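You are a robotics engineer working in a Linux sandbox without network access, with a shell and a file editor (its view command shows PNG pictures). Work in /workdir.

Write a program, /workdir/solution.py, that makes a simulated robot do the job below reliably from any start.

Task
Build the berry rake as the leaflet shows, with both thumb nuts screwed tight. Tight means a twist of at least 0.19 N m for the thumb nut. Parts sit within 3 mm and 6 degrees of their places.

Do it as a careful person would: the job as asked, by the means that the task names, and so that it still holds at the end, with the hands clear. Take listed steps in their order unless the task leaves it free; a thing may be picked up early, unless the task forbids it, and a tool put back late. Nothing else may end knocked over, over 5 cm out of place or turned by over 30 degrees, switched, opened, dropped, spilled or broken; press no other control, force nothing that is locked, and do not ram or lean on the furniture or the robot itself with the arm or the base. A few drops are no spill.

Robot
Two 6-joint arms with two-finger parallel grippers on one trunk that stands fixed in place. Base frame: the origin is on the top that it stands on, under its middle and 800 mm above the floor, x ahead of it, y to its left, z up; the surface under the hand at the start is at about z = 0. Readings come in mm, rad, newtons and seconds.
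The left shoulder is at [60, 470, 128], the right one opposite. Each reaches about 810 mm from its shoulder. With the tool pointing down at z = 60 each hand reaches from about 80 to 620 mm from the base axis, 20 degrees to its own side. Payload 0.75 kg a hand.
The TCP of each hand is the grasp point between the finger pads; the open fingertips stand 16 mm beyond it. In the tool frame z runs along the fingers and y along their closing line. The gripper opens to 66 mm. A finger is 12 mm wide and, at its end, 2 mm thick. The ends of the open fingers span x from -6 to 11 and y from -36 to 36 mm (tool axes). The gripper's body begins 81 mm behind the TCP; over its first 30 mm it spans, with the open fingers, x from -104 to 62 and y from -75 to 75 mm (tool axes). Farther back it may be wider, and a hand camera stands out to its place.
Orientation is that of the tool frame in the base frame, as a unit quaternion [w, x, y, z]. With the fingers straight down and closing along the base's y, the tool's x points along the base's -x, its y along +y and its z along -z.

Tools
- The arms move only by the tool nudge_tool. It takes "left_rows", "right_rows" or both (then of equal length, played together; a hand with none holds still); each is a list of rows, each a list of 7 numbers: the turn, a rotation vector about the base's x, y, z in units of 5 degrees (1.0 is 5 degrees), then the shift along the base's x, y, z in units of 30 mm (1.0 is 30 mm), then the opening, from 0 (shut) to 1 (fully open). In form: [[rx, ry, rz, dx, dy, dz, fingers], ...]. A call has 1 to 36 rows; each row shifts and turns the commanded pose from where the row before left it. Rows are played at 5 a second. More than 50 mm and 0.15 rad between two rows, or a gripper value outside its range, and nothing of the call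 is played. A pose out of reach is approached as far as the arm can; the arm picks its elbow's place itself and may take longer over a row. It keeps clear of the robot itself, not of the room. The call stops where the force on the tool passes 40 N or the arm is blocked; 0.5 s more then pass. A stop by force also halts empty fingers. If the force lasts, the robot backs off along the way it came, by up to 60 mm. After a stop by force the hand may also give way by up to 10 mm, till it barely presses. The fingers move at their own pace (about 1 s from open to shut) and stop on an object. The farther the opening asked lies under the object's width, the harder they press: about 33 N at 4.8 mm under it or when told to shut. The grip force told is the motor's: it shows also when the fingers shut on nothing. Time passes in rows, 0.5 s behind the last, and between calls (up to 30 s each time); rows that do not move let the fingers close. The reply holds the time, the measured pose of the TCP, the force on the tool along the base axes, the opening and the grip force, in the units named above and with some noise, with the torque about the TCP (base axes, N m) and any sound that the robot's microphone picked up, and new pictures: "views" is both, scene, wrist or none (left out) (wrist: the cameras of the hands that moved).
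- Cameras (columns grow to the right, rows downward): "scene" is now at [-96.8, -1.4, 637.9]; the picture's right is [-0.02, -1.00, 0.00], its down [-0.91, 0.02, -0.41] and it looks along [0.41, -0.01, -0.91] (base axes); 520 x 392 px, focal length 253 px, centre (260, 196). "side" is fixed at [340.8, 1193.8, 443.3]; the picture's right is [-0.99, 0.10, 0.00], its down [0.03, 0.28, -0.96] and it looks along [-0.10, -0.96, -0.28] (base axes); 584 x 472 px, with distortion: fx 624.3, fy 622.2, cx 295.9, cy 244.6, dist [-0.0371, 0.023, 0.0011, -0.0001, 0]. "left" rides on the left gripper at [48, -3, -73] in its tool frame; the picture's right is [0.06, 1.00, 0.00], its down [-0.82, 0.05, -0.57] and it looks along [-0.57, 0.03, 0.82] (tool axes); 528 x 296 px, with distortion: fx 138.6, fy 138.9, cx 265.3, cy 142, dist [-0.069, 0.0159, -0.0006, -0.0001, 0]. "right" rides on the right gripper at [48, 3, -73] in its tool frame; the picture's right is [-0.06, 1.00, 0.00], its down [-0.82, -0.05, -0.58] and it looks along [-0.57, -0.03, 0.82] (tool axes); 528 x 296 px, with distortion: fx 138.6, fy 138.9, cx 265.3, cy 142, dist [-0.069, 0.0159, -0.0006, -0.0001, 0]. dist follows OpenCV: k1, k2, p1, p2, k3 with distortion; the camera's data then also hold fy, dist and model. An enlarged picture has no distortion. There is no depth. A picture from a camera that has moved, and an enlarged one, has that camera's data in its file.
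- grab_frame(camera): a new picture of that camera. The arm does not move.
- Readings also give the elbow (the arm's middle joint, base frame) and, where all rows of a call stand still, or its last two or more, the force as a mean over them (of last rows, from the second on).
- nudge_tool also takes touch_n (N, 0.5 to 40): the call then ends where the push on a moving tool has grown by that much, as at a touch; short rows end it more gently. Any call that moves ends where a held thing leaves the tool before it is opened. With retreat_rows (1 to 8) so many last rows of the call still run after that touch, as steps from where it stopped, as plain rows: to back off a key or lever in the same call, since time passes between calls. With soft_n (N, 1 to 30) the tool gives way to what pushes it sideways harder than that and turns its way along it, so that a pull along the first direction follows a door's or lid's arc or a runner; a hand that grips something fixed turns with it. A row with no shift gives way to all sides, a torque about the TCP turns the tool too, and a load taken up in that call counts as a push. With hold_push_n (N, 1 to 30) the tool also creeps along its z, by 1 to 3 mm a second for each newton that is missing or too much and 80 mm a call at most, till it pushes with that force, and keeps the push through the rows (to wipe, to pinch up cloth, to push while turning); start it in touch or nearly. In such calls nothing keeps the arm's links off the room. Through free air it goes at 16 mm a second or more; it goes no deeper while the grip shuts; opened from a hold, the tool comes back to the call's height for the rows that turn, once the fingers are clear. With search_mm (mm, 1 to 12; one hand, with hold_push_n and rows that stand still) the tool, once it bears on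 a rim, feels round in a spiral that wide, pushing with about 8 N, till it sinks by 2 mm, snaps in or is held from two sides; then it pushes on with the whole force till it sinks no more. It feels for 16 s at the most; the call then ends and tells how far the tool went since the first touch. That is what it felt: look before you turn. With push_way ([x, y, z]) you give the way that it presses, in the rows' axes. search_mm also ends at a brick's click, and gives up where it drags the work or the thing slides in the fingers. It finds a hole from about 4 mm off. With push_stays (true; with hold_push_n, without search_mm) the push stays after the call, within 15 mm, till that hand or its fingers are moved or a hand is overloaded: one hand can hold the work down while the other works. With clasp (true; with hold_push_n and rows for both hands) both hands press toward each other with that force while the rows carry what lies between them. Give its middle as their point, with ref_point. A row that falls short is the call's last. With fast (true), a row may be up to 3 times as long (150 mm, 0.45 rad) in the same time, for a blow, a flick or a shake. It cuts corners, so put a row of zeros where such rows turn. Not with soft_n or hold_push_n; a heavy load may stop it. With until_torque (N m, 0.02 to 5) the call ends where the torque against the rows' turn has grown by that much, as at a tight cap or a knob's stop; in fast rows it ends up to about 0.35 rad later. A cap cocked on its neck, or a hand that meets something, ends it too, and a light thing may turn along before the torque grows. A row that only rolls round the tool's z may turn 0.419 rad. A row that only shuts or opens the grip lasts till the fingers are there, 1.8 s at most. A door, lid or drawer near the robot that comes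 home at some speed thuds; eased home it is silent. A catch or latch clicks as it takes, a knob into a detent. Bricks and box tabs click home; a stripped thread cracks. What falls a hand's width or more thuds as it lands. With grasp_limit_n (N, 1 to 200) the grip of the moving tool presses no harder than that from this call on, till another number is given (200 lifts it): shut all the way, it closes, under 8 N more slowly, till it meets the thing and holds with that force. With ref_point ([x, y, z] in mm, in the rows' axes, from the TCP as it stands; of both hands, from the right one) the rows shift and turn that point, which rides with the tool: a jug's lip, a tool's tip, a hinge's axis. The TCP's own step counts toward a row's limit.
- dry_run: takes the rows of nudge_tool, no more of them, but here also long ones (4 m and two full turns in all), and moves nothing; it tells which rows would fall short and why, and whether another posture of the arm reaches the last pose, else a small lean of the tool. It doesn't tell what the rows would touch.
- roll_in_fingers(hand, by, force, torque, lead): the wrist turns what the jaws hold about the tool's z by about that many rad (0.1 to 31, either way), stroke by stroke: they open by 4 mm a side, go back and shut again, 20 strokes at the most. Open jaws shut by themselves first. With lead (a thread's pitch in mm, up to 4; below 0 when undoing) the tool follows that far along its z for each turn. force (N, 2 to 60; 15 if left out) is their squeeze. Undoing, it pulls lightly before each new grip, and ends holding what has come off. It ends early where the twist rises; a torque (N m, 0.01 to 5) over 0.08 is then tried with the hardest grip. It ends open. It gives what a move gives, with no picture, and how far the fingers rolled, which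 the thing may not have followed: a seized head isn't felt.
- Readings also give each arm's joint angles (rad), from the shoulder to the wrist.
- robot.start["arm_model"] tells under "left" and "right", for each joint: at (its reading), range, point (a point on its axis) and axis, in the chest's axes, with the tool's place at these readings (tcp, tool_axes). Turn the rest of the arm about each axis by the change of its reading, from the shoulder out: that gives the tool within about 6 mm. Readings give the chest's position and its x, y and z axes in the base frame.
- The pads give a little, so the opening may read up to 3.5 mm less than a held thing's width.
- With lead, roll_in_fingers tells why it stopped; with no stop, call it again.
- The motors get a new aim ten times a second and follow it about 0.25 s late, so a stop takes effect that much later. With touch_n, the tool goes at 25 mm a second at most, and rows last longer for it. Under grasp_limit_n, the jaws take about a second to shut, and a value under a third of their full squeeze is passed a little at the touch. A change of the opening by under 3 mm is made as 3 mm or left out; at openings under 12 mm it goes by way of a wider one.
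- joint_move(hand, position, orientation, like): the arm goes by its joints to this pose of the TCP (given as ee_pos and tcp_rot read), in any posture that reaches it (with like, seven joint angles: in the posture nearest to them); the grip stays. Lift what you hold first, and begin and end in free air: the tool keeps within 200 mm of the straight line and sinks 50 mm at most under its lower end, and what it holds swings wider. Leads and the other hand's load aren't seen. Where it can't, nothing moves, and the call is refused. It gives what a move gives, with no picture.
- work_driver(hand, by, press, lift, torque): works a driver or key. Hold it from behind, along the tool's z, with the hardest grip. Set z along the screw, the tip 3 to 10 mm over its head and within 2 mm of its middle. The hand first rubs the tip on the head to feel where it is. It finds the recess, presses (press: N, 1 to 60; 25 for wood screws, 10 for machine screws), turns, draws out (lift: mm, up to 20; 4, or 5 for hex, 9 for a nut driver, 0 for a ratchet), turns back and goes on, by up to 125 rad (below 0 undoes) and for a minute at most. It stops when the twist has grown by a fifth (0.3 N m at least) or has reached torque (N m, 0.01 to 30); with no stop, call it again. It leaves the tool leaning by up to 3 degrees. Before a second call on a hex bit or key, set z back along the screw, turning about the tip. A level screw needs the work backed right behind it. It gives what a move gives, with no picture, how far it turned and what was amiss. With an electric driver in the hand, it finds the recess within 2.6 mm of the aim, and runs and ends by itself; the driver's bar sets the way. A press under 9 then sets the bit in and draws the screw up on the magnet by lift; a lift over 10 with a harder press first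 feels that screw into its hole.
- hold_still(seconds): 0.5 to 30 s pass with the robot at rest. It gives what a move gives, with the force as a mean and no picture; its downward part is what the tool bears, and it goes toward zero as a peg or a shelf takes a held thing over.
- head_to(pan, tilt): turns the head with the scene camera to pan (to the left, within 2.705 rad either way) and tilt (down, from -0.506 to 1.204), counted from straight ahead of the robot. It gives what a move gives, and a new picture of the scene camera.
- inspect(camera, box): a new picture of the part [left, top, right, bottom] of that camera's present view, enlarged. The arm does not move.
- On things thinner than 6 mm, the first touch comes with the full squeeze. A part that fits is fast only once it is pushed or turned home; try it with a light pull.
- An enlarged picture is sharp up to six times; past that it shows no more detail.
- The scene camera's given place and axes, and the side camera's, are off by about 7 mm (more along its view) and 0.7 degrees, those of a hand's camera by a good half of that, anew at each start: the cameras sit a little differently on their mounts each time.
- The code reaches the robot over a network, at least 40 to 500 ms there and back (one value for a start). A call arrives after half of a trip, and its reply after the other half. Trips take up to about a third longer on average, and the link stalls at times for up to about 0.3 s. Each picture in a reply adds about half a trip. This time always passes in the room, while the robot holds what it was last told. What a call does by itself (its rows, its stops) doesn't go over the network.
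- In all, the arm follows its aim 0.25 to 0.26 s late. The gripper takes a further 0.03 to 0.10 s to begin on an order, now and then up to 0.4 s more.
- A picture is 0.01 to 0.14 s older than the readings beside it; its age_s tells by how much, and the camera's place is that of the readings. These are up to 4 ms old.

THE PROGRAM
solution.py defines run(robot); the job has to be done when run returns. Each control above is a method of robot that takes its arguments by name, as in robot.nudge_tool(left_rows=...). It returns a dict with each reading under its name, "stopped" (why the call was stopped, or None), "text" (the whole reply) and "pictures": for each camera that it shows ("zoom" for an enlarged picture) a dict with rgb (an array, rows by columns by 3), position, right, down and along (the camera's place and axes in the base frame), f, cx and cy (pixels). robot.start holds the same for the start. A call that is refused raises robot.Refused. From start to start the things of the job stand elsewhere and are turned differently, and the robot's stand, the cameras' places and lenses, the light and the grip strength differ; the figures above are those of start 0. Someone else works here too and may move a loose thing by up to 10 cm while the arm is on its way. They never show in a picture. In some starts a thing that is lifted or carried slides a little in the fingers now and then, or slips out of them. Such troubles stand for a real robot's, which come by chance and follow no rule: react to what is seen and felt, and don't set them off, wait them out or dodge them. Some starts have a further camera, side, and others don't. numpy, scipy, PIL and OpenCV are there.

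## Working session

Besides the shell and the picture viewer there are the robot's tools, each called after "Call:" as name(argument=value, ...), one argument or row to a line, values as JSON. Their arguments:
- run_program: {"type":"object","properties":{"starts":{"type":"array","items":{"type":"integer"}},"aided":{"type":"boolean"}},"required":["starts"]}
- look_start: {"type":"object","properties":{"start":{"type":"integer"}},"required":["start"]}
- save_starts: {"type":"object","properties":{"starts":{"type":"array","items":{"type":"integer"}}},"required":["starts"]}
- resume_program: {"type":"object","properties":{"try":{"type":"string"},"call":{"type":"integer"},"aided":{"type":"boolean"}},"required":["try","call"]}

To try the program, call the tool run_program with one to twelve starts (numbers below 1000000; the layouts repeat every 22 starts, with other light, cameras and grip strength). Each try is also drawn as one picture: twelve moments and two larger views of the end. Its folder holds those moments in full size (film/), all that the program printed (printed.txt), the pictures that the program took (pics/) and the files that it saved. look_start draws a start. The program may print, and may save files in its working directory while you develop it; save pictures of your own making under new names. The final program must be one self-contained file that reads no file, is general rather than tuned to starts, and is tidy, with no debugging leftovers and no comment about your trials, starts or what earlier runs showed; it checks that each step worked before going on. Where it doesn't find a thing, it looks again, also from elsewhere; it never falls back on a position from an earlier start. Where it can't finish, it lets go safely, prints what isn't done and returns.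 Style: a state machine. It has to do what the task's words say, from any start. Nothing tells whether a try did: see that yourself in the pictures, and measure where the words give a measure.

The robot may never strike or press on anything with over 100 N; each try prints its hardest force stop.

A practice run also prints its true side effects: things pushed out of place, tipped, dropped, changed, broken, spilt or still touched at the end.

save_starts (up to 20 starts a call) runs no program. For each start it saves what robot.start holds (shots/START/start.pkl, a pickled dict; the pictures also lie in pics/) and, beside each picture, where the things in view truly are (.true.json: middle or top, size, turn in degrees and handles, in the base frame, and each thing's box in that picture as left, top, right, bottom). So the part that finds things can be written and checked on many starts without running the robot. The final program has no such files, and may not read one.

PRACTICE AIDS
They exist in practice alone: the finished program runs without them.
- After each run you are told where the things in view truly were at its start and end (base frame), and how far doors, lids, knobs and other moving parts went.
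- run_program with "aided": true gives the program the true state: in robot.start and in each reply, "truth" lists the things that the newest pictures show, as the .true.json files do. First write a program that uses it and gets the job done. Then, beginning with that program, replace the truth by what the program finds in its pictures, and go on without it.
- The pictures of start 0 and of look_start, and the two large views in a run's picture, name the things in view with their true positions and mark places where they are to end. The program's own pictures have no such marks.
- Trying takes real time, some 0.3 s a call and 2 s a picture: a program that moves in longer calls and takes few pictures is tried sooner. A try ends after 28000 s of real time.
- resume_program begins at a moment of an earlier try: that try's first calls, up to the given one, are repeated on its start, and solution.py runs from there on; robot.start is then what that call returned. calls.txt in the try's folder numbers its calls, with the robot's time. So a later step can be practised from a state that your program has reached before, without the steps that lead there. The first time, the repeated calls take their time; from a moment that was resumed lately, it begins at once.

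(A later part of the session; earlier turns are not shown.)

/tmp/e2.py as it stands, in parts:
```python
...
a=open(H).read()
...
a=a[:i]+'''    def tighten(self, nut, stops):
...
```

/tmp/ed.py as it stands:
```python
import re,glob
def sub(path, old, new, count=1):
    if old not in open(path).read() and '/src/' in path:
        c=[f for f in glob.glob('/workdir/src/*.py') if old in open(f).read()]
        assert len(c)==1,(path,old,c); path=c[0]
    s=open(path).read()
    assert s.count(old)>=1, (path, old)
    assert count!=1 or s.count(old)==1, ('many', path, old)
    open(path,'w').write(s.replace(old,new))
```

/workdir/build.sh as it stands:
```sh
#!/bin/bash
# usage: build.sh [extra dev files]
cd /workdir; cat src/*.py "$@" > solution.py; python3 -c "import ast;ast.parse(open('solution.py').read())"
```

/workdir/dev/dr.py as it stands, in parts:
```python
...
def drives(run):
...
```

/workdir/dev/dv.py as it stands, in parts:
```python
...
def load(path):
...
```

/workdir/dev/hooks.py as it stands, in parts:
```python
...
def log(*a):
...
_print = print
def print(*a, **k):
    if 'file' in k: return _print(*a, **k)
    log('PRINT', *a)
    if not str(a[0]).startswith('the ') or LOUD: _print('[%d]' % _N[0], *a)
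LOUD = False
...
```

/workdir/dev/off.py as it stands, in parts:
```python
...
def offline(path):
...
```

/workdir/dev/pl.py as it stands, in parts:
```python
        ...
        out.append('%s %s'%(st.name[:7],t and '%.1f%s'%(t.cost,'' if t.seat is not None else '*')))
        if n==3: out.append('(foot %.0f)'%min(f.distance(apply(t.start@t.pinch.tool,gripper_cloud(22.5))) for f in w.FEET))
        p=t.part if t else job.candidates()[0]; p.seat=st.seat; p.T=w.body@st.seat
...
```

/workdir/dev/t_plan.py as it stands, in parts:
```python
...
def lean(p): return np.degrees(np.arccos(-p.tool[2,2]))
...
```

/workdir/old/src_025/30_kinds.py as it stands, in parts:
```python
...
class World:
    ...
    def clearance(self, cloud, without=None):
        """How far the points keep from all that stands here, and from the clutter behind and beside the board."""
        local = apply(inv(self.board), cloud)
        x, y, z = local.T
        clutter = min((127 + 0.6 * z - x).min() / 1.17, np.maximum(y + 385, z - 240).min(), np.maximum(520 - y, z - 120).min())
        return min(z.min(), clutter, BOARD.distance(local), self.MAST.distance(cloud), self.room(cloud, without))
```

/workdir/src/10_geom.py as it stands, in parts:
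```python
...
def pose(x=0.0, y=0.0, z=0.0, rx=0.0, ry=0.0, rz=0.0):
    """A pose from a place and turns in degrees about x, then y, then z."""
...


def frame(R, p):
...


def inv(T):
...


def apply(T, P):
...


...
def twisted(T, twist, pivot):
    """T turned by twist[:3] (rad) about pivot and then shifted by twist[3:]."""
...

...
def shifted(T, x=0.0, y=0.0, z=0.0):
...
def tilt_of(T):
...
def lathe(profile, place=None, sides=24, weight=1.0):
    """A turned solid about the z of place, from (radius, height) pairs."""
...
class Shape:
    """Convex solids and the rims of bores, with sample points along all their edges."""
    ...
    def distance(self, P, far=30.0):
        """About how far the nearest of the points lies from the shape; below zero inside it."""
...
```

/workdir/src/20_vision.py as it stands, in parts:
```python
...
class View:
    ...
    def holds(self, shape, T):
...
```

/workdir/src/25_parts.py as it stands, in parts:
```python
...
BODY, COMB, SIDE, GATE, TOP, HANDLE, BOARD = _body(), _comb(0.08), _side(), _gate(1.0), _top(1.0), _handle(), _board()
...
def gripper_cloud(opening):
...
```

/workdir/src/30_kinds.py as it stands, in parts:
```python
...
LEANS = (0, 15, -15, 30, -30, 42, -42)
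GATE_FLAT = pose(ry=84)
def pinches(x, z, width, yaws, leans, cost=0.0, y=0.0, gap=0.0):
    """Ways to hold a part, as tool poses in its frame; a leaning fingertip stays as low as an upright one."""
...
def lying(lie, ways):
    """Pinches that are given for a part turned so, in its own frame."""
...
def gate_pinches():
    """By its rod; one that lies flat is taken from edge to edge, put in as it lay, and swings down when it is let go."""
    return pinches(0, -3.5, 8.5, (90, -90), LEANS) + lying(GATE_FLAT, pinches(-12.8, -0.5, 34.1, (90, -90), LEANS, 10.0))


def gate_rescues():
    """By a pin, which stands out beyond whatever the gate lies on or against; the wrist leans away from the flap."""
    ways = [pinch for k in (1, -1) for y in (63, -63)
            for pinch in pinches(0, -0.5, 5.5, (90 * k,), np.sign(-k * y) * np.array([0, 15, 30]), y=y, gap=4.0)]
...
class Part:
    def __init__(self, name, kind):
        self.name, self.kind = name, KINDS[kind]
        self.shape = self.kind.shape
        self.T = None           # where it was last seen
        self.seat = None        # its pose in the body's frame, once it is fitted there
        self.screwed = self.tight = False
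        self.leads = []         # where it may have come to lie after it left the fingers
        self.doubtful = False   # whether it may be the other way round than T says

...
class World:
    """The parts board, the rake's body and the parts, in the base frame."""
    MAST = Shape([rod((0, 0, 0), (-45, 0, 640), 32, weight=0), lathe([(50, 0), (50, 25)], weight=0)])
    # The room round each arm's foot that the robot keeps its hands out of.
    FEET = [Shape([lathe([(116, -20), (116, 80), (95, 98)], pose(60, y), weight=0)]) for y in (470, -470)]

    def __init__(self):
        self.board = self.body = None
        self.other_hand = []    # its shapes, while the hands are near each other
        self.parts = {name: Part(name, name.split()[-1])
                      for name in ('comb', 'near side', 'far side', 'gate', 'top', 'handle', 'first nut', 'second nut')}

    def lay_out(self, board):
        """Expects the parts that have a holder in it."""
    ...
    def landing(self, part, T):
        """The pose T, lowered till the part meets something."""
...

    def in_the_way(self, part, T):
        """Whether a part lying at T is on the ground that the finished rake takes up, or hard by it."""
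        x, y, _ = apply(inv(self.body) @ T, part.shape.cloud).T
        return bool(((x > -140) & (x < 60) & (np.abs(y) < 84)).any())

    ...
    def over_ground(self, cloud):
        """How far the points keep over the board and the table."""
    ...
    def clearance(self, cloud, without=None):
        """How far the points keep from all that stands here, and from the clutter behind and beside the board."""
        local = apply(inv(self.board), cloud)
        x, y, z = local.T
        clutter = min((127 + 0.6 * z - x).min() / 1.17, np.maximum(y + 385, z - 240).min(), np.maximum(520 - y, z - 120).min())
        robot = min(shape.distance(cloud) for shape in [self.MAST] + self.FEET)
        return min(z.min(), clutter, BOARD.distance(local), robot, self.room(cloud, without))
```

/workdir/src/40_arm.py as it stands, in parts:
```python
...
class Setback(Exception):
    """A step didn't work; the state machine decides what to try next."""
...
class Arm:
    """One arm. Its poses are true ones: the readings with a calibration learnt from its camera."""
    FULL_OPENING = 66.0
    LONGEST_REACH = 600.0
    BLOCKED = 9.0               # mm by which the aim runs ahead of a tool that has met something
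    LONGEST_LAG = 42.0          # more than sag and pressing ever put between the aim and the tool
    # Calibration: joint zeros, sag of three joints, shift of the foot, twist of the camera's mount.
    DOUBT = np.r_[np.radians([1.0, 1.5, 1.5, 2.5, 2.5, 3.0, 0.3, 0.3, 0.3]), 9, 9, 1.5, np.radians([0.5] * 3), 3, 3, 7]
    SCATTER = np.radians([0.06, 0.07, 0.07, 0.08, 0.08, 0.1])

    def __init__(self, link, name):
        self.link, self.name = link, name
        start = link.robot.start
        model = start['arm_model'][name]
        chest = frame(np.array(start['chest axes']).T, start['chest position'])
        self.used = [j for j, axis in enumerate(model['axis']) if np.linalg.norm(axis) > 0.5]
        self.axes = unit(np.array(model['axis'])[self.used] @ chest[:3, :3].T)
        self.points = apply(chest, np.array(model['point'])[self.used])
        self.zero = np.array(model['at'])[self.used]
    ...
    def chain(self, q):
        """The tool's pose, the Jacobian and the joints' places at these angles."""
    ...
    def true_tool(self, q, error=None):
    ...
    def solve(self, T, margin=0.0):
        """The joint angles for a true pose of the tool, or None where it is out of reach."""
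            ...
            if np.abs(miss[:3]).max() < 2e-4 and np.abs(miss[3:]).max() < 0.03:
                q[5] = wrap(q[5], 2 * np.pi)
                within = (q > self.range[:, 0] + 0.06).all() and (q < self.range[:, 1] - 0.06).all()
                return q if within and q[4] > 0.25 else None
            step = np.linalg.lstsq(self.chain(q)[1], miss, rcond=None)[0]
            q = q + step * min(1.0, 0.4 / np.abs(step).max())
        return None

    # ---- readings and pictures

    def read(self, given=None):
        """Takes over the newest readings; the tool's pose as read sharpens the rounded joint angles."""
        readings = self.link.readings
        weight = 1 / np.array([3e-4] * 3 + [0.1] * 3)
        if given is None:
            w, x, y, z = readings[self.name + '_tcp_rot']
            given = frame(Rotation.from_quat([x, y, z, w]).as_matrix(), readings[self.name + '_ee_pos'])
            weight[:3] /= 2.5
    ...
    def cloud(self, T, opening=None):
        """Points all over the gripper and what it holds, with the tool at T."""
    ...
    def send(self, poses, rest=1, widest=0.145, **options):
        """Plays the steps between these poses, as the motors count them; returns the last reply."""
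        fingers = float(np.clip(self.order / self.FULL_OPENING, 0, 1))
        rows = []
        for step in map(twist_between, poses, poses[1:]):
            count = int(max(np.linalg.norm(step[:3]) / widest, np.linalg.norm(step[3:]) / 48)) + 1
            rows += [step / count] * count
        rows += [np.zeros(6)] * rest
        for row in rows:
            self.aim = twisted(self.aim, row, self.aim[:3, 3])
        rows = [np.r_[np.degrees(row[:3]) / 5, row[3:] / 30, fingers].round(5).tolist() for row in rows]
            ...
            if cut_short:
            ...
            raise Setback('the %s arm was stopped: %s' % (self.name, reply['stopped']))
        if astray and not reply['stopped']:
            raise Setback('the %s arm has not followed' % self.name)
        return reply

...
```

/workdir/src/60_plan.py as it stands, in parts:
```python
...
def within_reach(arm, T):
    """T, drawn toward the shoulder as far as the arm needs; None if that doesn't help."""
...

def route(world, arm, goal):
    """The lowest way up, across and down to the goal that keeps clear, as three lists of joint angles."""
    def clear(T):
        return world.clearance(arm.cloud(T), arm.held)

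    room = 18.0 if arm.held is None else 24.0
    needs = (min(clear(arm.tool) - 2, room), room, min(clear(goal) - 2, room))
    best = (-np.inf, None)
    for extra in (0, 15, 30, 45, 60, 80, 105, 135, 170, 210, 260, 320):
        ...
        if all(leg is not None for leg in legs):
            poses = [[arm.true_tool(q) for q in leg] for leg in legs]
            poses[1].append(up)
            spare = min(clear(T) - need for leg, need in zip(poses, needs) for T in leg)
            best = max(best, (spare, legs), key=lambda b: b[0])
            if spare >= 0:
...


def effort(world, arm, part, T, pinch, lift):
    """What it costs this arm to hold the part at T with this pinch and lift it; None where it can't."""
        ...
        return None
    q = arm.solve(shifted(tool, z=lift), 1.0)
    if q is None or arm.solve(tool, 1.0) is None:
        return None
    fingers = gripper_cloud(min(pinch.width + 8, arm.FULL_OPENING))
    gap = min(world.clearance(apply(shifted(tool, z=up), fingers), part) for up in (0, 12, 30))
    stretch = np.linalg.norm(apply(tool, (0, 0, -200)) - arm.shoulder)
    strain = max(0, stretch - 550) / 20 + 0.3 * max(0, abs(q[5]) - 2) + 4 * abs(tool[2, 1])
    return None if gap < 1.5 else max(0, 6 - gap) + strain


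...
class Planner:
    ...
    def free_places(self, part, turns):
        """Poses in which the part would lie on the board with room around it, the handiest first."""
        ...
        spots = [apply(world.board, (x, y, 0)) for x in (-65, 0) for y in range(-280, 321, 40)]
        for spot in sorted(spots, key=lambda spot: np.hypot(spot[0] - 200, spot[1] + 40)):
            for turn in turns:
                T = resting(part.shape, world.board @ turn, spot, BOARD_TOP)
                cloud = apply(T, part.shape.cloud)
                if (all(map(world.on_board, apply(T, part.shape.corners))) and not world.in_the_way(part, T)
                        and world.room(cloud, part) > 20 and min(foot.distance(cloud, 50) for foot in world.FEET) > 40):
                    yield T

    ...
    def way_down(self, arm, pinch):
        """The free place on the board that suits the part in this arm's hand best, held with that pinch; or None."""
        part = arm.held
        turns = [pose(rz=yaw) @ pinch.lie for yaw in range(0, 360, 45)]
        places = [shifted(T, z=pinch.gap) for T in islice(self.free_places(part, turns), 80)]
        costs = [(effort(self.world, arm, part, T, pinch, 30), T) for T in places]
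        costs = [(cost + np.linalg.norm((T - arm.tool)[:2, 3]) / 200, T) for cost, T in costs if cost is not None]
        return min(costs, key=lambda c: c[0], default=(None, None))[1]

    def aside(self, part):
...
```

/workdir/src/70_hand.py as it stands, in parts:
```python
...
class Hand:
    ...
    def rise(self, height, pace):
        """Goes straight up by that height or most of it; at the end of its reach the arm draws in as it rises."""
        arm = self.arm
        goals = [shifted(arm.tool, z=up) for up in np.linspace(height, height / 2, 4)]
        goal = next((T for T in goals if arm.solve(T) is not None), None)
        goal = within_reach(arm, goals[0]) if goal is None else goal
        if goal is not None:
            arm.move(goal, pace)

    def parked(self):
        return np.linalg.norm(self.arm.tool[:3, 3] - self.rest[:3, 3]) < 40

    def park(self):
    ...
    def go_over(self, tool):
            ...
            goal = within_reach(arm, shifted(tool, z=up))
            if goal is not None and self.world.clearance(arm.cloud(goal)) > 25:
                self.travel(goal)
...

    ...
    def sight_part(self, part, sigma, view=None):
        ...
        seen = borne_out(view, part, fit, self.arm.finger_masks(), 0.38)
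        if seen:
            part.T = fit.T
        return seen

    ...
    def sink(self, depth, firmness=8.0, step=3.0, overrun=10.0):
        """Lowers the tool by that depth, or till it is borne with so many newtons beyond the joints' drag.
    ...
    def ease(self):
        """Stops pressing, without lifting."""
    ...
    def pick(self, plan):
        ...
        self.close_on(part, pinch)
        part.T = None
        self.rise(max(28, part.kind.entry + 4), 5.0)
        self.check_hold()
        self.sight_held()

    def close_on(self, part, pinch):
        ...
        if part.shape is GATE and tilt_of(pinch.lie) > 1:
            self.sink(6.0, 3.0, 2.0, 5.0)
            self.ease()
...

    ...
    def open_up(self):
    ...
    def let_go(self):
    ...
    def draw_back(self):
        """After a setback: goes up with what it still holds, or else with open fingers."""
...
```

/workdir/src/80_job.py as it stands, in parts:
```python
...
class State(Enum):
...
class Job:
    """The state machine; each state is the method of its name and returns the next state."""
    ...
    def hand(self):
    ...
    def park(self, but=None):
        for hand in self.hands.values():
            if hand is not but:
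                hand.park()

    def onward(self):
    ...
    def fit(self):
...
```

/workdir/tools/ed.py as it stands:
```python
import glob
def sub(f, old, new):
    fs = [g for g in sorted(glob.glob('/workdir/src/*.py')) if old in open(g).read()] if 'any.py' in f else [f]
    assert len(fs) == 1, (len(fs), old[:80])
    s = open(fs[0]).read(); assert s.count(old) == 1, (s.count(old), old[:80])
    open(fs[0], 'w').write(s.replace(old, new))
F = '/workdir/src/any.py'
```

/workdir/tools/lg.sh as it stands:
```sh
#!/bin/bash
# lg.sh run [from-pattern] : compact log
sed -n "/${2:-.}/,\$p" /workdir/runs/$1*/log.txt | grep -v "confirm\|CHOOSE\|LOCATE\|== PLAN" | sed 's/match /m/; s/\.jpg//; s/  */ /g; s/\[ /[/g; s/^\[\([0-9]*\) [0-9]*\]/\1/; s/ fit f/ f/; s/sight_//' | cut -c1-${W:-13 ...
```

```bash
cd /workdir && cat > /tmp/e.py <<'EOF'
exec(open('/workdir/tools/ed.py').read())
sub(F,'''        if astray and not reply['stopped']:
            raise Setback('the %s arm has not followed' % self.name)
''','''        if not reply['stopped'] and (astray or "the robot's body" in reply['text']):
            raise Setback('the %s arm has not followed' % self.name)
''')
sub(F,'''    q = arm.solve(shifted(tool, z=lift), 1.0)
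    if q is None or arm.solve(tool, 1.0) is None:
        return None
    fingers = gripper_cloud(min(pinch.width + 8, arm.FULL_OPENING))
    gap = min(world.clearance(apply(shifted(tool, z=up), fingers), part) for up in (0, 12, 30))
    stretch = np.linalg.norm(apply(tool, (0, 0, -200)) - arm.shoulder)
    strain = max(0, stretch - 550) / 20 + 0.3 * max(0, abs(q[5]) - 2) + 4 * abs(tool[2, 1])
    return None if gap < 1.5 else max(0, 6 - gap) + strain
''','''    q = None if arm.solve(shifted(tool, z=lift), 1.0) is None else arm.solve(tool, 1.0)
    if q is None:
        return None
    fingers = gripper_cloud(min(pinch.width + 8, arm.FULL_OPENING))
    gap = min(world.clearance(apply(shifted(tool, z=up), fingers), part) for up in (0, 12, 30))
    by_foot = arm.foot_room(q, pinch.width + 14)
    stretch = np.linalg.norm(apply(tool, (0, 0, -200)) - arm.shoulder)
    strain = max(0, stretch - 550) / 20 + 0.3 * max(0, abs(q[5]) - 2) + 4 * abs(tool[2, 1]) + max(0, 14 - by_foot) / 2
    return None if gap < 1.5 or by_foot < -2 else max(0, 6 - gap) + strain
''')
sub(F,'''    # The room round each arm's foot that the robot keeps its hands out of.
    FEET = [Shape([lathe([(116, -20), (116, 80), (95, 98)], pose(60, y), weight=0)]) for y in (470, -470)]
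''','')
sub(F,'''        robot = min(shape.distance(cloud) for shape in [self.MAST] + self.FEET)
        return min(z.min(), clutter, BOARD.distance(local), robot, self.room(cloud, without))
''','''        return min(z.min(), clutter, BOARD.distance(local), self.MAST.distance(cloud), self.room(cloud, without))
''')
sub(F,'''                cloud = apply(T, part.shape.cloud)
                if (all(map(world.on_board, apply(T, part.shape.corners))) and not world.in_the_way(part, T)
                        and world.room(cloud, part) > 20 and min(foot.distance(cloud, 50) for foot in world.FEET) > 40):
''','''                if (all(map(world.on_board, apply(T, part.shape.corners))) and not world.in_the_way(part, T)
                        and world.room(apply(T, part.shape.cloud), part) > 20):
''')
sub(F,'''        for spot in sorted(spots, key=lambda spot: np.hypot(spot[0] - 200, spot[1] + 40)):
''','''        spots = [spot for spot in spots if all(np.linalg.norm((spot - arm.shoulder)[:2]) > 225 for arm in self.arms)]
        for spot in sorted(spots, key=lambda spot: np.hypot(spot[0] - 200, spot[1] + 40)):
''')
sub(F,'''    SCATTER = np.radians([0.06, 0.07, 0.07, 0.08, 0.08, 0.1])
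''','''    SCATTER = np.radians([0.06, 0.07, 0.07, 0.08, 0.08, 0.1])
    FOOT = Shape([lathe([(116, -40), (116, 80), (95, 98)], weight=0)])      # the room that the robot keeps its hand out of
''')
sub(F,'''    # ---- readings and pictures
''','''    def foot_room(self, q, opening):
        """How far the gripper keeps from the arm's own foot, as the robot reckons it."""
        return self.FOOT.distance(apply(self.chain(q)[0], gripper_cloud(opening)) - self.shoulder * (1, 1, 0))

    # ---- readings and pictures
''')
sub(F,'''    def clear(T):
        return world.clearance(arm.cloud(T), arm.held)

    room = 18.0 if arm.held is None else 24.0
    needs = (min(clear(arm.tool) - 2, room), room, min(clear(goal) - 2, room))
''','''    def clear(q):
        return min(world.clearance(arm.cloud(arm.true_tool(q)), arm.held), arm.foot_room(q, max(arm.opening, arm.order)) + 10)

    room = 18.0 if arm.held is None else 24.0
''')
sub(F,'''            poses = [[arm.true_tool(q) for q in leg] for leg in legs]
            poses[1].append(up)
            spare = min(clear(T) - need for leg, need in zip(poses, needs) for T in leg)
''','''            needs = (min(clear(arm.q) - 2, room), room, min(clear(legs[2][-1]) - 2, room))
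            spare = min(clear(q) - need for leg, need in zip((legs[0], legs[0][-1:] + legs[1], legs[2]), needs) for q in leg)
''')
sub(F,'''        part = arm.held
        turns = [pose(rz=yaw) @ pinch.lie for yaw in range(0, 360, 45)]
        places = [shifted(T, z=pinch.gap) for T in islice(self.free_places(part, turns), 80)]
        costs = [(effort(self.world, arm, part, T, pinch, 30), T) for T in places]
        costs = [(cost + np.linalg.norm((T - arm.tool)[:2, 3]) / 200, T) for cost, T in costs if cost is not None]
        return min(costs, key=lambda c: c[0], default=(None, None))[1]
''','''        part, as_held = arm.held, frame((pose(ry=180) @ inv(pinch.tool))[:3, :3], np.zeros(3))
        for lie, gap in ((pinch.lie, pinch.gap), (as_held, pinch.gap), (as_held, pinch.gap + 6)):
            turns = [pose(rz=yaw) @ lie for yaw in range(0, 360, 45)]
            places = [shifted(T, z=gap) for T in islice(self.free_places(part, turns), 80)]
            costs = [(effort(self.world, arm, part, T, pinch, 30), T) for T in places]
            costs = [(cost + np.linalg.norm((T - arm.tool)[:2, 3]) / 200, T) for cost, T in costs if cost is not None]
            if costs:
                return min(costs, key=lambda c: c[0])[1]
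        return None
''')
sub(F,'''    """By its rod; one that lies flat is taken from edge to edge, put in as it lay, and swings down when it is let go."""
    return pinches(0, -3.5, 8.5, (90, -90), LEANS) + lying(GATE_FLAT, pinches(-12.8, -0.5, 34.1, (90, -90), LEANS, 10.0))
''','''    """By its rod; one that lies flat is taken from edge to edge, put in as it lay, and swings down when it is let go.

    The finger at the flap's thin edge is held a little lower than the other.
    """
    return ([pinch for y in (0, 20, -20) for pinch in pinches(0, -3.5, 8.5, (90, -90), LEANS, abs(y) / 6, y)]
            + lying(GATE_FLAT @ pose(ry=3), pinches(-12.8, 0.5, 34.1, (90, -90), LEANS, 10.0)))
''')
sub(F,'''    def in_the_way(self, part, T):''','''    def settled(self, part, T):
        """The pose T, put right where it shows a gate that lies about flat on the ground."""
        swing = np.degrees(np.arctan2(-T[2, 0], T[2, 2]))
        off = swing - np.sign(swing) * tilt_of(GATE_FLAT)
        if part.shape is not GATE or abs(off) > 12:
            return T
        flat = twisted(T, np.r_[-np.radians(off) * T[:3, 1], 0, 0, 0], apply(T, GATE.middle))
        gap = self.over_ground(apply(flat, GATE.cloud))
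        return shifted(flat, z=-gap) if -8 < gap < 3 else T

    def in_the_way(self, part, T):''')
sub(F,'''        if seen:
            part.T = fit.T
''','''        if seen:
            part.T = self.world.settled(part, fit.T)
''')
sub(F,"self.sink(6.0, 3.0, 2.0, 5.0)","self.sink(7.0, 3.0, 2.0, 5.0)")
EOF
python3 /tmp/e.py; sed -i "s/min(f.distance(apply(t.start@t.pinch.tool,gripper_cloud(22.5))) for f in w.FEET)/t.arm.foot_room(t.arm.solve(t.start@t.pinch.tool),22.5)/" dev/pl.py; python3 dev/pl.py | sed 's/comb.*gate/gate/; s/top.*//'
cat > dev/x.py <<'EOF'
DROPS = {'gate': 99}; Job.PATIENCE = 99; _P = [0]
def choose(self):
    self.number = 3; self.setbacks = 0; self.plans = 0; self.failed = self.failed[-2:] if _P[0] % 2 else []; _P[0] += 1
    if _P[0] > 9: self.park(); return State.END
    return State.LOCATE
Job.choose = choose
_g = Arm.grip
def grip(self, o, **k):
    if sys._getframe(1).f_code.co_name == 'close_on':
        w = sys._getframe(1).f_locals['pinch'].width; k = dict(grasp_limit_n=12 if w > 30 and _P[0] % 2 else 200); log('PRINT squeeze', w, k['grasp_limit_n'], 'side tilt %.1f' % np.degrees(self.tool[2, 1]))
    return _g(self, o, **k)
Arm.grip = grip
def print(*a, **k):
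    if 'file' in k: return _print(*a, **k)
    log('PRINT', *a)
EOF
./build.sh dev/hooks.py dev/drop.py dev/x.py
```

```text
73 [ 298. -145.] gate 0.0 (foot 30) 
74 [ 308. -154.] gate 0.0 (foot 30) 
75 [ 299. -203.] gate 0.0 (foot 30) 
76 [ 293. -253.] gate 0.0 (foot 22) 
77 [ 297. -257.] gate 0.0 (foot 22) 
78 [ 307. -252.] gate 0.0 (foot 20) 
79 [ 297. -209.] gate 0.0 (foot 30) 
80 [297. -55.] gate 0.0 (foot 30) 
81 [296. -52.] gate 0.0 (foot 30) 
82 [ 292. -248.] gate 0.0 (foot 22) 
83 [ 296. -167.] gate 0.0 (foot 30) 
84 [ 288. -148.] gate 0.0 (foot 30) 
75 457 (np.float64(20.2), 5.5, array([ 228., -411.,   17.]))
75 351 (np.float64(16.3), 34.1, array([ 233., -469.,   17.]))
78 285 (np.float64(92.2), 5.5, array([ 226., -460.,   27.]))
76 266 (np.float64(96.7), 5.5, array([ 159., -323.,    4.]))
```

Call:
run_program(
  starts=[75,78,81,74],
)

```text
start 75: the program ran to its end; ended at 522 s after 406 calls; force stops 0; side effects: rake gate is still touched; picture: runs/038_start75/film.png
truly, at the start (base frame, mm): steel comb middle [263.0, -55.0, 20.0], turned -90.0 degrees; red side middle [383.0, 35.0, 41.0], turned -90.0 degrees; red side middle [328.0, 35.0, 41.0], turned -90.0 degrees; blue gate middle [223.0, -355.0, 30.0], turned -90.0 degrees; top board middle [363.0, -377.0, 28.0], turned -90.0 degrees; rake handle middle [346.0, -505.0, 42.0], turned 0.0 degrees; thumb nut middle [169.0, 51.0, 13.0], turned -109.0 degrees; thumb nut middle [233.0, 167.0, 8.0], turned -20.0 degrees; ball of twine middle [322.0, 367.0, 35.0], turned -90.0 degrees; measuring jug middle [475.0, 490.0, 73.0], turned 0.0 degrees; rake body middle [330.0, -205.0, 62.0], turned -90.0 degrees; berry rake leaflet middle [525.0, -305.0, 133.0], turned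 -90.0 degrees; plant label middle [328.0, 485.0, 1.0], turned -90.0 degrees; rake parts board middle [298.0, -205.0, 15.0], turned -90.0 degrees; potting scoop middle [213.0, 382.0, 21.0], turned -94.0 degrees; mycorrhizae pouch middle [459.0, 228.0, 54.0], turned -121.0 degrees
truly, at the end (base frame, mm): steel comb middle [263.0, -55.0, 20.0], turned -90.0 degrees; red side middle [383.0, 35.0, 41.0], turned -90.0 degrees; red side middle [328.0, 35.0, 41.0], turned -90.0 degrees; blue gate middle [212.0, -482.0, 55.0], turned -7.0 degrees; top board middle [363.0, -377.0, 28.0], turned -90.0 degrees; rake handle middle [346.0, -505.0, 42.0], turned 0.0 degrees; thumb nut middle [169.0, 51.0, 13.0], turned -109.0 degrees; thumb nut middle [233.0, 167.0, 8.0], turned -20.0 degrees; small spray bottle middle [270.0, -635.0, 112.0], turned 110.0 degrees; potting scoop middle [213.0, 382.0, 21.0], turned -94.0 degrees; ball of twine middle [322.0, 367.0, 35.0], turned -90.0 degrees; plant label middle [328.0, 485.0, 1.0], turned -90.0 degrees; measuring jug middle [475.0, 490.0, 73.0], turned 0.0 degrees; rake body middle [330.0, -205.0, 62.0], turned -90.0 degrees; rake parts board middle [298.0, -205.0, 15.0], turned -90.0 degrees; berry rake leaflet middle [525.0, -305.0, 133.0], turned -90.0 degrees
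truly, parts that move: small spray bottle trigger turns from 0 (shut) to 20 (open) degrees: -0 at the start, -0 to -0 on the way, -0 at the end

start 78: the program ran to its end; ended at 251 s after 164 calls; force stops 0; side effects: none; picture: runs/038_start78/film.png
truly, at the start (base frame, mm): steel comb middle [139.0, -89.0, 14.0], turned -7.0 degrees; red side middle [383.0, -15.0, 41.0], turned -90.0 degrees; red side middle [328.0, -15.0, 41.0], turned -90.0 degrees; blue gate middle [223.0, -405.0, 30.0], turned -90.0 degrees; top board middle [363.0, -427.0, 28.0], turned -90.0 degrees; rake handle middle [346.0, -555.0, 42.0], turned 0.0 degrees; thumb nut middle [316.0, 110.0, 8.0], turned 120.0 degrees; thumb nut middle [282.0, 5.0, 21.0], turned 144.0 degrees; measuring jug middle [475.0, 440.0, 73.0], turned 0.0 degrees; plant label middle [328.0, 435.0, 1.0], turned -90.0 degrees; ball of twine middle [320.0, 302.0, 35.0], turned -90.0 degrees; dry leaf middle [426.0, 639.0, 2.0], turned -48.0 degrees; measuring spoon middle [510.0, 306.0, 4.0], turned -25.0 degrees; potting scoop middle [203.0, 309.0, 21.0], turned -78.0 degrees; rake body middle [331.0, -255.0, 62.0], turned -90.0 degrees; mycorrhizae pouch middle [459.0, 178.0, 54.0], turned -121.0 degrees
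truly, at the end (base frame, mm): steel comb middle [139.0, -89.0, 14.0], turned -7.0 degrees; red side middle [383.0, -15.0, 41.0], turned -90.0 degrees; red side middle [328.0, -15.0, 41.0], turned -90.0 degrees; blue gate middle [183.0, -437.0, 15.0], turned -70.0 degrees; top board middle [363.0, -427.0, 28.0], turned -90.0 degrees; rake handle middle [346.0, -555.0, 42.0], turned 0.0 degrees; thumb nut middle [316.0, 110.0, 8.0], turned 120.0 degrees; thumb nut middle [282.0, 5.0, 21.0], turned 144.0 degrees; small spray bottle middle [270.0, -685.0, 112.0], turned 110.0 degrees; potting scoop middle [203.0, 309.0, 21.0], turned -78.0 degrees; ball of twine middle [320.0, 302.0, 35.0], turned -90.0 degrees; plant label middle [328.0, 435.0, 1.0], turned -90.0 degrees; measuring jug middle [475.0, 440.0, 73.0], turned 0.0 degrees; rake body middle [331.0, -255.0, 62.0], turned -90.0 degrees; rake parts board middle [298.0, -255.0, 15.0], turned -90.0 degrees; grow bag rim middle [129.0, 836.0, 193.0]
truly, parts that move: small spray bottle trigger turns from 0 (shut) to 20 (open) degrees: -0 at the start, -0 to -0 on the way, -0 at the end

start 81: the program ran to its end; ended at 725 s after 405 calls; force stops 0; side effects: none; picture: runs/038_start81/film.png
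truly, at the start (base frame, mm): steel comb middle [180.0, 136.0, 20.0], turned -97.0 degrees; red side middle [383.0, 185.0, 41.0], turned -90.0 degrees; red side middle [328.0, 185.0, 41.0], turned -90.0 degrees; blue gate middle [223.0, -205.0, 30.0], turned -90.0 degrees; top board middle [363.0, -227.0, 28.0], turned -90.0 degrees; rake handle middle [346.0, -355.0, 42.0], turned 0.0 degrees; thumb nut middle [263.0, 188.0, 21.0], turned 102.0 degrees; thumb nut middle [296.0, 335.0, 8.0], turned 147.0 degrees; rake body middle [330.0, -55.0, 62.0], turned -90.0 degrees; rake parts board middle [298.0, -55.0, 15.0], turned -90.0 degrees; berry rake leaflet middle [525.0, -155.0, 133.0], turned -90.0 degrees; pouch top middle [519.0, 343.0, 127.0]; mycorrhizae pouch middle [459.0, 378.0, 54.0], turned -121.0 degrees; worm castings sack middle [643.0, 229.0, 106.0], turned -125.0 degrees; small spray bottle middle [270.0, -485.0, 112.0], turned 110.0 degrees; sack top middle [704.0, 205.0, 332.0]
truly, at the end (base frame, mm): steel comb middle [180.0, 136.0, 20.0], turned -97.0 degrees; red side middle [383.0, 185.0, 41.0], turned -90.0 degrees; red side middle [328.0, 185.0, 41.0], turned -90.0 degrees; blue gate middle [237.0, -28.0, 22.0], turned 166.0 degrees; top board middle [363.0, -227.0, 28.0], turned -90.0 degrees; rake handle middle [346.0, -355.0, 42.0], turned 0.0 degrees; thumb nut middle [263.0, 188.0, 21.0], turned 102.0 degrees; thumb nut middle [296.0, 335.0, 8.0], turned 147.0 degrees; small spray bottle trigger middle [280.0, -514.0, 180.0], turned to -0.0 degrees (shut 0.0, open 20.0); small spray bottle middle [270.0, -485.0, 112.0], turned 110.0 degrees; ball of twine middle [314.0, 517.0, 35.0], turned -81.0 degrees; potting scoop middle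 [209.0, 620.0, 21.0], turned -88.0 degrees; mycorrhizae pouch middle [459.0, 378.0, 54.0], turned -121.0 degrees; plant label middle [324.0, 628.0, 1.0], turned -93.0 degrees; pouch top middle [519.0, 343.0, 127.0]; measuring jug middle [475.0, 640.0, 73.0], turned 0.0 degrees
truly, parts that move: small spray bottle trigger turns from 0 (shut) to 20 (open) degrees: -0 at the start, -0 to -0 on the way, -0 at the end

start 74: the program ran to its end; ended at 608 s after 362 calls; force stops 0; side effects: none; picture: runs/038_start74/film.png
truly, at the start (base frame, mm): steel comb middle [238.0, 2.0, 20.0], turned 109.0 degrees; red side middle [383.0, 85.0, 41.0], turned -90.0 degrees; red side middle [328.0, 85.0, 41.0], turned -90.0 degrees; blue gate middle [223.0, -305.0, 30.0], turned -90.0 degrees; top board middle [363.0, -327.0, 28.0], turned -90.0 degrees; rake handle middle [346.0, -455.0, 42.0], turned 0.0 degrees; thumb nut middle [287.0, 158.0, 21.0], turned 81.0 degrees; thumb nut middle [265.0, 251.0, 8.0], turned 29.0 degrees; berry rake leaflet middle [525.0, -255.0, 133.0], turned -90.0 degrees; rake body middle [330.0, -155.0, 62.0], turned -90.0 degrees; pouch top middle [519.0, 243.0, 127.0]; rake parts board middle [298.0, -155.0, 15.0], turned -90.0 degrees; mycorrhizae pouch middle [459.0, 278.0, 54.0], turned -121.0 degrees; worm castings sack middle [643.0, 129.0, 106.0], turned -125.0 degrees; small spray bottle middle [270.0, -585.0, 112.0], turned 110.0 degrees; sack top middle [704.0, 105.0, 332.0]
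truly, at the end (base frame, mm): steel comb middle [238.0, 2.0, 20.0], turned 109.0 degrees; red side middle [383.0, 85.0, 41.0], turned -90.0 degrees; red side middle [328.0, 85.0, 41.0], turned -90.0 degrees; blue gate middle [104.0, -24.0, 3.0], turned 117.0 degrees; top board middle [363.0, -327.0, 28.0], turned -90.0 degrees; rake handle middle [346.0, -455.0, 42.0], turned 0.0 degrees; thumb nut middle [287.0, 158.0, 21.0], turned 81.0 degrees; thumb nut middle [265.0, 251.0, 8.0], turned 29.0 degrees; small spray bottle trigger middle [280.0, -614.0, 180.0], turned to -0.0 degrees (shut 0.0, open 20.0); small spray bottle middle [270.0, -585.0, 112.0], turned 110.0 degrees; potting scoop middle [224.0, 532.0, 21.0], turned -95.0 degrees; ball of twine middle [335.0, 430.0, 35.0], turned -90.0 degrees; plant label middle [328.0, 535.0, 1.0], turned -90.0 degrees; measuring jug middle [475.0, 540.0, 73.0], turned 0.0 degrees; mycorrhizae pouch middle [459.0, 278.0, 54.0], turned -121.0 degrees; pouch top middle [519.0, 243.0, 127.0]
truly, parts that move: small spray bottle trigger turns from 0 (shut) to 20 (open) degrees: -0 at the start, -0 to -0 on the way, -0 at the end
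```

```bash
cd /workdir && cat > tools/gs.sh <<'EOF'
#!/bin/bash
for d in /workdir/runs/$1*; do echo "## $(basename $d)"; grep "== PICK\|PRINT\|take over\|== REGRIP" $d/log.txt | sed 's/^\[\([0-9]*\) [0-9]*\] */\1 /; s/== PICK \(.*\) \(right\|left\) cost \([0-9.]*\) lean.*tilt/\n\1:\3 t/; s/PRINT //; s/the \(right\|left\) arm was stopped: stopped in row \([0-9]*\).*left the tool.*/LEFT\2/; s/.*has left the fingers//; s/DROP.*/DROP/; s/side tilt//; s/(row.*short by//' | cut -c1-90 | uniq -f1 | tr '\n' ' ' | sed 's/  */ /g'; echo; done
EOF
chmod +x tools/gs.sh; tools/gs.sh 038 | cut -c1-1500
```

```text
## 038_start74
81 gate:15.6 t 76 93 pick: the gate is not where it was 111 gate:0.7 t 10 119 squeeze 8.5 200 8.9 124 DROP 136 gate:14.9 t 86 152 squeeze 5.5 200 -0.3 155 take over ('left', np.float64(14.6), array([202., 10., 161.]), array([ 0., 20., -1.]) 174 squeeze 8.5 200 -38.9 182 DROP 194 gate:10.8 t 76 215 squeeze 34.1 200 -3.1 220 DROP 230 gate:10.7 t 77 248 squeeze 34.1 12 -2.9 250 pick: LEFT7 258 gate:11.0 t 75 269 squeeze 34.1 200 3.1 270 pick: the fingers shut to 5.3 mm on the gate 282 gate:0.0 t 10 296 squeeze 8.5 200 0.1 298 pick: LEFT7 305 gate:1.7 t 11 318 squeeze 8.5 200 2.3 322 pick: LEFT5 331 gate:10.8 t 76 350 squeeze 34.1 12 -3.3 355 DROP 
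## 038_start75
73 gate:0.0 t 0 85 squeeze 8.5 200 -0.1 90 DROP 108 gate:21.2 t 115 124 squeeze 5.5 200 9.7 127 take over ('left', np.float64(16.0), array([206., 9., 162.]), array([ 0., 20., -1.]) 138 squeeze 8.5 200 44.5 146 DROP 158 gate:10.2 t 84 173 squeeze 34.1 12 -2.5 178 DROP 188 gate:10.4 t 83 201 squeeze 34.1 200 3.3 206 OOR row 8 1.0 mm and 0.07 rad) 206 pick: the right arm has not followed 207 recover: no clear way 223 DROP 228 == REGRIP 228 regrip: no place serves to put the gate down 230 == REGRIP 230 regrip: no place serves to put the gate down 232 == REGRIP 232 regrip: no place serves to put the gate down 234 == REGRIP 234 regrip: no place serves to put the gate down 236 == REGRIP 236 regrip: no place serves to put the gate down 238 == REGRIP 238 regrip: no place serves to put the gate down 240 == REGRIP 240 regrip: no place serves to put the gate down 242 == REGRIP 242 regrip: no place serves to put the gate down 244 == REGRIP 244 regrip: no place serves to put the gate down 246 == REGRIP 246 regrip: no place serves to put the gate down 248 == REGRIP 248 regrip: no place serves to put the gate down 250 == REGRIP 250 regrip: no place serves to put the gate down 252 == REGRIP 252 regrip: no place serves to put the gate down 254 == REGRIP 254 regrip: no place serves to put the gate down 256 == REGRIP 256 regrip: no place serves to put the gate down 258 == REGRIP 258 regrip: no place serves to put the gate down 260 == REGRIP 260 regrip: no place serves to put the gate down 262 ==
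## 038_start78
73 gate:0.0 t 0 80 squeeze 8.5 200 -0.1 85 DROP 109 gate:92.3 t 73 111 OOR row 2 15.0 mm and 0.0 rad) 111 pick: the right arm has not followed 116 gate:92.3 t 73 118 OOR row 2 15.0 mm and 0.0 rad) 118 pick: the right arm has not followed 123 gate:92.3 t 73 125 OOR row 2 21.0 mm and 0.0 rad) 125 pick: the right arm has not followed 130 gate:92.3 t 73 132 OOR row 2 14.0 mm and 0.0 rad) 132 pick: the right arm has not followed 137 gate:92.3 t 73 139 OOR row 2 22.0 mm and 0.0 rad) 139 pick: the right arm has not followed 144 gate:92.3 t 73 146 OOR row 2 18.0 mm and 0.0 rad) 146 pick: the right arm has not followed 151 gate:92.3 t 73 153 OOR row 2 21.0 mm and 0.0 rad) 153 pick: the right arm has not followed 158 gate:92.3 t 73 160 OOR row 2 17.0 mm and 0.0 rad) 160 pick: the right arm has not followed 
## 038_start81
74 gate:0.0 t 0 82 squeeze 8.5 200 0.0 87 DROP 99 gate:11.7 t 108 118 squeeze 34.1 200 -19.7 121 slid gate [-1. -4. 1. -1. 0. 3.] 123 DROP 133 gate:11.4 t 104 150 squeeze 34.1 12 14.7 155 DROP 168 gate:12.9 t 103 184 squeeze 34.1 200 -16.7 189 DROP 200 gate:13.2 t 97 219 squeeze 34.1 12 2.7 224 DROP 237 gate:11.1 t 100 257 squeeze 34.1 200 20.0 262 DROP 275 gate:13.9 t 109 281 gate:6.3 t 117 294 squeeze 5.5 200 -12.7 297 take over ('left', np.float64(5.2), array([244., 15., 144.]), array([ 0., 0., -2.]), 313 squeeze 8.5 200 -34.7 321 DROP 333 gate:12.9 t 82 356 squeeze 34.1 200 -2.2 361 DROP 371 gate:10.1 t 86 393 squeeze 34.1 12 -3.1 398 DROP 
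```

```bash
cd /workdir && cat > dev/self3.py <<'EOF'
exec(open('/workdir/dev/off.py').read())
job=offline(sorted(glob.glob('/workdir/runs/034_start80/state_*.pkl'))[0]); a=job.hands['right'].arm; a.error=a.error*0
print(a.foot_room(np.array([0.69,-0.52,2.66,0.01,1.01,-1.13]),19.5),a.foot_room(np.array([-0.35,-0.49,2.61,-0.01,1.06,-1.86]),48))
B=[(op,a.solve(T)) for op,T,t in pickle.load(open('/workdir/runs/036_start80/dry.pkl','rb'))]
print(np.percentile([a.foot_room(q,op) for op,q in B if q is not None],[0,10,50,90,100]))
f=open('/workdir/runs/038_start78/drives.pkl','rb')
while True:
    try: x=pickle.load(f)
    except EOFError: break
    if x['n'] in (111,118,125): print(x['q1'],a.chain(x['q1'])[0][:3,3],a.foot_room(x['q1'],19.5),a.foot_room(x['want'],19.5))
job=offline('/workdir/runs/038_start78/state_109.pkl'); t=job.transfer; q=t.arm.solve(t.start@t.pinch.tool); print(q,t.arm.foot_room(q,19.5))
job=offline('/workdir/runs/038_start75/state_228.pkl'); h=job.hand; print(h.arm.tool,h.arm.in_hand,h.arm.held.name)
EOF
python3 dev/self3.py; W=150 tools/lg.sh 038_start75 | awk '$1>=201 && $1<=229' | grep -v "_near\|body"
```

```text
4.583219665170532 3.8276119564591937
[-18.01 -13.13  -2.95   1.72   5.07]
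[-0.2  -0.26  2.55  0.04  1.08  1.12] 15.3693702483001
[[  -1.     -0.     -0.09  204.47]
 [  -0.01    1.      0.03 -473.17]
 [   0.09    0.03   -1.    331.45]
 [   0.      0.      0.      1.  ]] [[-0.    1.   -0.    3.05]
 [ 0.06  0.    1.   13.1 ]
 [ 1.    0.   -0.06 10.84]
 [ 0.    0.    0.    1.  ]] gate
201 relax ease push [0. 0. 0.] moved [0.6 -0.9 -0.3] F [-1. -2. 0.]
201 PRINT squeeze 34.1 200 side tilt 3.3
202 grip 0.0 -> 33.1 force 29
204 f049_held m0.71 n 112 [-0.24 -0.06 -0.15 0.56 -0.2 -1.28]
206 PRINT pick: the right arm has not followed
206 == RECOVER 
207 PRINT recover: no clear way
207 == RECOVER 
208 PRINT recover: no clear way
208 == RECOVER 
209 PRINT recover: no clear way
209 == RECOVER 
210 PRINT recover: no clear way
210 == RECOVER 
211 PRINT recover: no clear way
211 == RECOVER 
212 PRINT recover: no clear way
212 == RECOVER 
213 PRINT recover: no clear way
213 == RECOVER 
214 PRINT recover: no clear way
214 == RECOVER 
215 PRINT recover: no clear way
215 == RECOVER 
221 f051_held m0.78 n 112 [0.17 0.2 -0.02 -0.01 0.06 -0.05]
223 PRINT DROP gate h 300 [2. 4. 1.]
224 grip 54.9 -> 54.9 force 0
226 grip 0.0 -> 0.0 force 19
226 PRINT recover: the gate has left the fingers
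226 == RECOVER 
228 f053_held m0.09 n 68 [-0.05 -0.37 0.09 1.05 -0.1 0.48]
228 wide held 0.12 [-0.24 9.95 0.18 -5.32 -0.1 2.31]
228 == REGRIP 
228 PRINT regrip: no place serves to put the gate down
228 == RECOVER 
```

```bash
cd /workdir && cat > dev/self3.py <<'EOF'
exec(open('/workdir/dev/off.py').read())
for n in (207,210,214):
    job=offline('/workdir/runs/038_start75/state_%d.pkl'%n); h=job.hand; a=h.arm
    print(a.q,a.tool[:3,3],a.solve(a.tool),a.range[:,0],a.range[:,1],job.world.clearance(a.cloud(a.tool),a.held),a.foot_room(a.q,33))
    print([ (lambda T: T if T is None else T[:3,3].round(0))(within_reach(a,shifted(a.tool,z=z))) for z in (0,30,60,100,200)])
EOF
python3 dev/self3.py
```

```text
[ 1.61  0.45  1.48 -0.62  1.45 -1.58] [152.09 -21.03 108.87] [ 1.61  0.45  1.48 -0.62  1.45 -1.58] [-3.05 -1.82  0.03 -3.05 -1.83 -3.05] [3.05 1.22 3.11 3.05 2.2  3.05] -21.372819351681066 30.0
[array([152., -21., 109.]), array([152., -21., 139.]), array([152., -21., 169.]), array([152., -21., 209.]), array([152., -21., 309.])]
[ 1.61  0.39  1.26 -0.61  1.66 -1.74] [150.92 -17.33 198.73] [ 1.61  0.39  1.26 -0.61  1.66 -1.74] [-3.05 -1.82  0.03 -3.05 -1.83 -3.05] [3.05 1.22 3.11 3.05 2.2  3.05] -20.241211459449858 30.0
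[array([151., -17., 199.]), array([151., -17., 229.]), array([151., -17., 259.]), array([151., -17., 299.]), None]
[ 1.61  0.51  0.64 -0.7   2.06 -2.06] [150.31 -12.91 323.8 ] [ 1.61  0.51  0.64 -0.7   2.06 -2.06] [-3.05 -1.82  0.03 -3.05 -1.83 -3.05] [3.05 1.22 3.11 3.05 2.2  3.05] -24.720498402016396 30.0
[array([150., -13., 324.]), array([146., -33., 354.]), array([136., -86., 384.]), None, None]
```

```bash
cd /workdir && cat > /tmp/e.py <<'EOF'
exec(open('/workdir/tools/ed.py').read())
sub(F,'''def route(world, arm, goal):
    """The lowest way up, across and down to the goal that keeps clear, as three lists of joint angles."""
    def clear(q):
        return min(world.clearance(arm.cloud(arm.true_tool(q)), arm.held), arm.foot_room(q, max(arm.opening, arm.order)) + 10)

    room = 18.0 if arm.held is None else 24.0
    best = (-np.inf, None)
''','''def elbow_room(world, arm, q):
    """How far the hand and its load keep from all else at these joint angles."""
    return min(world.clearance(arm.cloud(arm.true_tool(q)), arm.held), arm.foot_room(q, max(arm.opening, arm.order)) + 10)


def route(world, arm, goal):
    """The lowest way up, across and down to the goal that keeps clear, as three lists of joint angles."""
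    room = 18.0 if arm.held is None else 24.0
    best = (-np.inf, None, 0.0)
''')
sub(F,'''            needs = (min(clear(arm.q) - 2, room), room, min(clear(legs[2][-1]) - 2, room))
            spare = min(clear(q) - need for leg, need in zip((legs[0], legs[0][-1:] + legs[1], legs[2]), needs) for q in leg)
            best = max(best, (spare, legs), key=lambda b: b[0])
            if spare >= 0:
                break
    if best[0] < 9 - room:
        raise Setback('no clear way')
    return best[1]
''','''            first, last = (min(elbow_room(world, arm, q) - 2, room) for q in (arm.q, legs[2][-1]))
            needs = ((legs[0], first), (legs[0][-1:] + legs[1], room), (legs[2], last))
            spare = min(elbow_room(world, arm, q) - need for leg, need in needs for q in leg)
            best = max(best, (spare, legs, min(9, first - 2, last - 2)), key=lambda b: b[0])
            if spare >= 0:
                break
    spare, legs, least = best
    if room + spare < least:
        raise Setback('no clear way')
    return legs
''')
sub(F,"if goal is not None and self.world.clearance(arm.cloud(goal)) > 25:","if goal is not None and elbow_room(self.world, arm, arm.solve(goal)) > 25:")
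sub(F,'''        arm = self.arm
        self.ease()
        if arm.held is not None and not self.holds():
            arm.held.leads, arm.held = [self.world.landing(arm.held, arm.tool @ arm.in_hand)], None
        if arm.held is None:
            return self.let_go()
        self.rise(30, 5.0)
''','''        arm = self.arm
        self.ease()
        if arm.held is not None and not self.holds():
            arm.held.leads, arm.held = [self.world.landing(arm.held, arm.tool @ arm.in_hand)], None
        if arm.held is None:
            self.open_up()
        if not self.parked():
            self.rise(30, 5.0)
''')
sub(F,'''        for hand in self.hands.values():
            if not hand.parked():
                hand.draw_back()
''','''        for hand in self.hands.values():
            hand.draw_back()
''')
EOF
python3 /tmp/e.py; W=150 tools/lg.sh 038_start74 | awk '($1>=60 && $1<=112)||($1>=240 && $1<=283)' | grep -v "_near\|body\|_match\|calibrate\|spills"
```

```text
77 identify f022_identify gate m0.40 n 201 [233.31 -303.78 30.68] yaw -179 tilt 4
77 == SCOUT 
81 identify f023_identify gate m0.47 n 106 [253.74 -322.69 17.08] yaw 6 tilt 76
81 == PICK gate right cost 15.6 lean 73 yaw 91 ->None tilt 76
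85 f024_part m0.40 n 96 [-1.4 1.41 -0.54 -7.53 -0.59 1.91]
88 f025_part m0.41 n 92 [0.35 0.56 -0.32 -7.61 4.05 3.64]
91 f026_part m0.39 n 92 [-2.03 1.24 -0.32 -7.92 8.03 4.24]
93 f027_part m0.38 n 90 [-2.35 -0.24 -0.44 -6.1 5.14 1.69]
93 PRINT pick: the gate is not where it was
93 == RECOVER 
101 identify f030_identify gate m0.40 n 203 [233.3 -303.74 30.73] yaw 1 tilt 4
101 == SCOUT 
106 identify f031_identify gate m0.38 n 158 [235.78 -299.43 40.11] yaw 9 tilt 14
111 identify f032_identify gate m0.56 n 160 [232.61 -304.59 31.06] yaw 1 tilt 10
111 == PICK gate right cost 0.7 lean 0 yaw 92 ->[318.79 -153.67 72.75] tilt 10
243 settle True 4 [[-0.1, -0.2, -0.3]]
244 sink 2.0>1.5 [0.3 1. ] F [1. 0. 3.]
245 sink 2.0>3.1 [-0.6 -1.1] F [-1. -2. 2.]
246 sink 2.0>1.0 [-0.5 1. ] F [-0. -1. 2.]
247 sink 1.7>3.2 [0.9 0. ] F [1. 2. 1.]
248 relax ease push [0. 0. 0.] moved [-0.1 -0.4 1.2] F [0. -3. -0.]
248 PRINT squeeze 34.1 12 side tilt -2.9
249 grip 0.0 -> 33.0 force 10
250 STOPPED nudge_tool stopped in row 7 (right hand): the held thing left the tool; the commanded pose is now the measured one
250 PRINT pick: the right arm was stopped: stopped in row 7 (right hand): the held thing left the tool; the commanded pose is now the measured one
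250 == RECOVER 
251 grip 22.5 -> 22.4 force 0
258 == PICK gate right cost 11.0 lean 87 yaw 149 ->[318.83 -153.7 72.75] tilt 75
261 f063_part m0.70 n 123 [-0.41 0.28 0.23 -0.85 -0.6 -0.31]
263 f064_part m0.41 n 129 [-0.04 -0.11 -0.06 1.28 0.17 -0.28]
266 sink 2.0>1.4 [0.2 0.4] F [-0. 1. 2.]
267 sink 2.0>1.9 [0.1 -0.5] F [-1. 0. 3.]
268 sink 2.0>4.0 [-1.1 -1.4] F [-1. -2. 2.]
269 relax ease push [0. 0. 0.] moved [0.8 1.7 2. ] F [-2. -5. -1.]
269 PRINT squeeze 34.1 200 side tilt 3.1
270 grip 0.0 -> 5.3 force 28
270 PRINT pick: the fingers shut to 5.3 mm on the gate
270 == RECOVER 
271 grip 20.0 -> 20.5 force 0
282 identify f067_identify gate m0.70 n 183 [104.38 -34.97 24.57] yaw -120 tilt 10
282 == PICK gate right cost 0.0 lean 0 yaw -29 ->[318.84 -153.72 72.75] tilt 10
```

```bash
cd /workdir && cat > /tmp/e.py <<'EOF'
exec(open('/workdir/tools/ed.py').read())
sub(F,'''                part.T = None
                missing.append(part)
''','''                part.T, part.leads = None, part.leads or ([] if part.T is None else [part.T])
                missing.append(part)
''')
sub(F,"# where it may have come to lie after it left the fingers","# where to look first once it is missed")
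EOF
python3 /tmp/e.py; cp -r src old/src_039; sed -i "s/    if not str(a\[0\]).startswith('the ') or LOUD: _print('\[%d\]' % _N\[0\], \*a)/    if str(a[0]).startswith(('not done', 'the rake is')) or LOUD: _print('[%d]' % _N[0], *a)/" dev/hooks.py; ./build.sh dev/hooks.py
```

```text
(no output)
```

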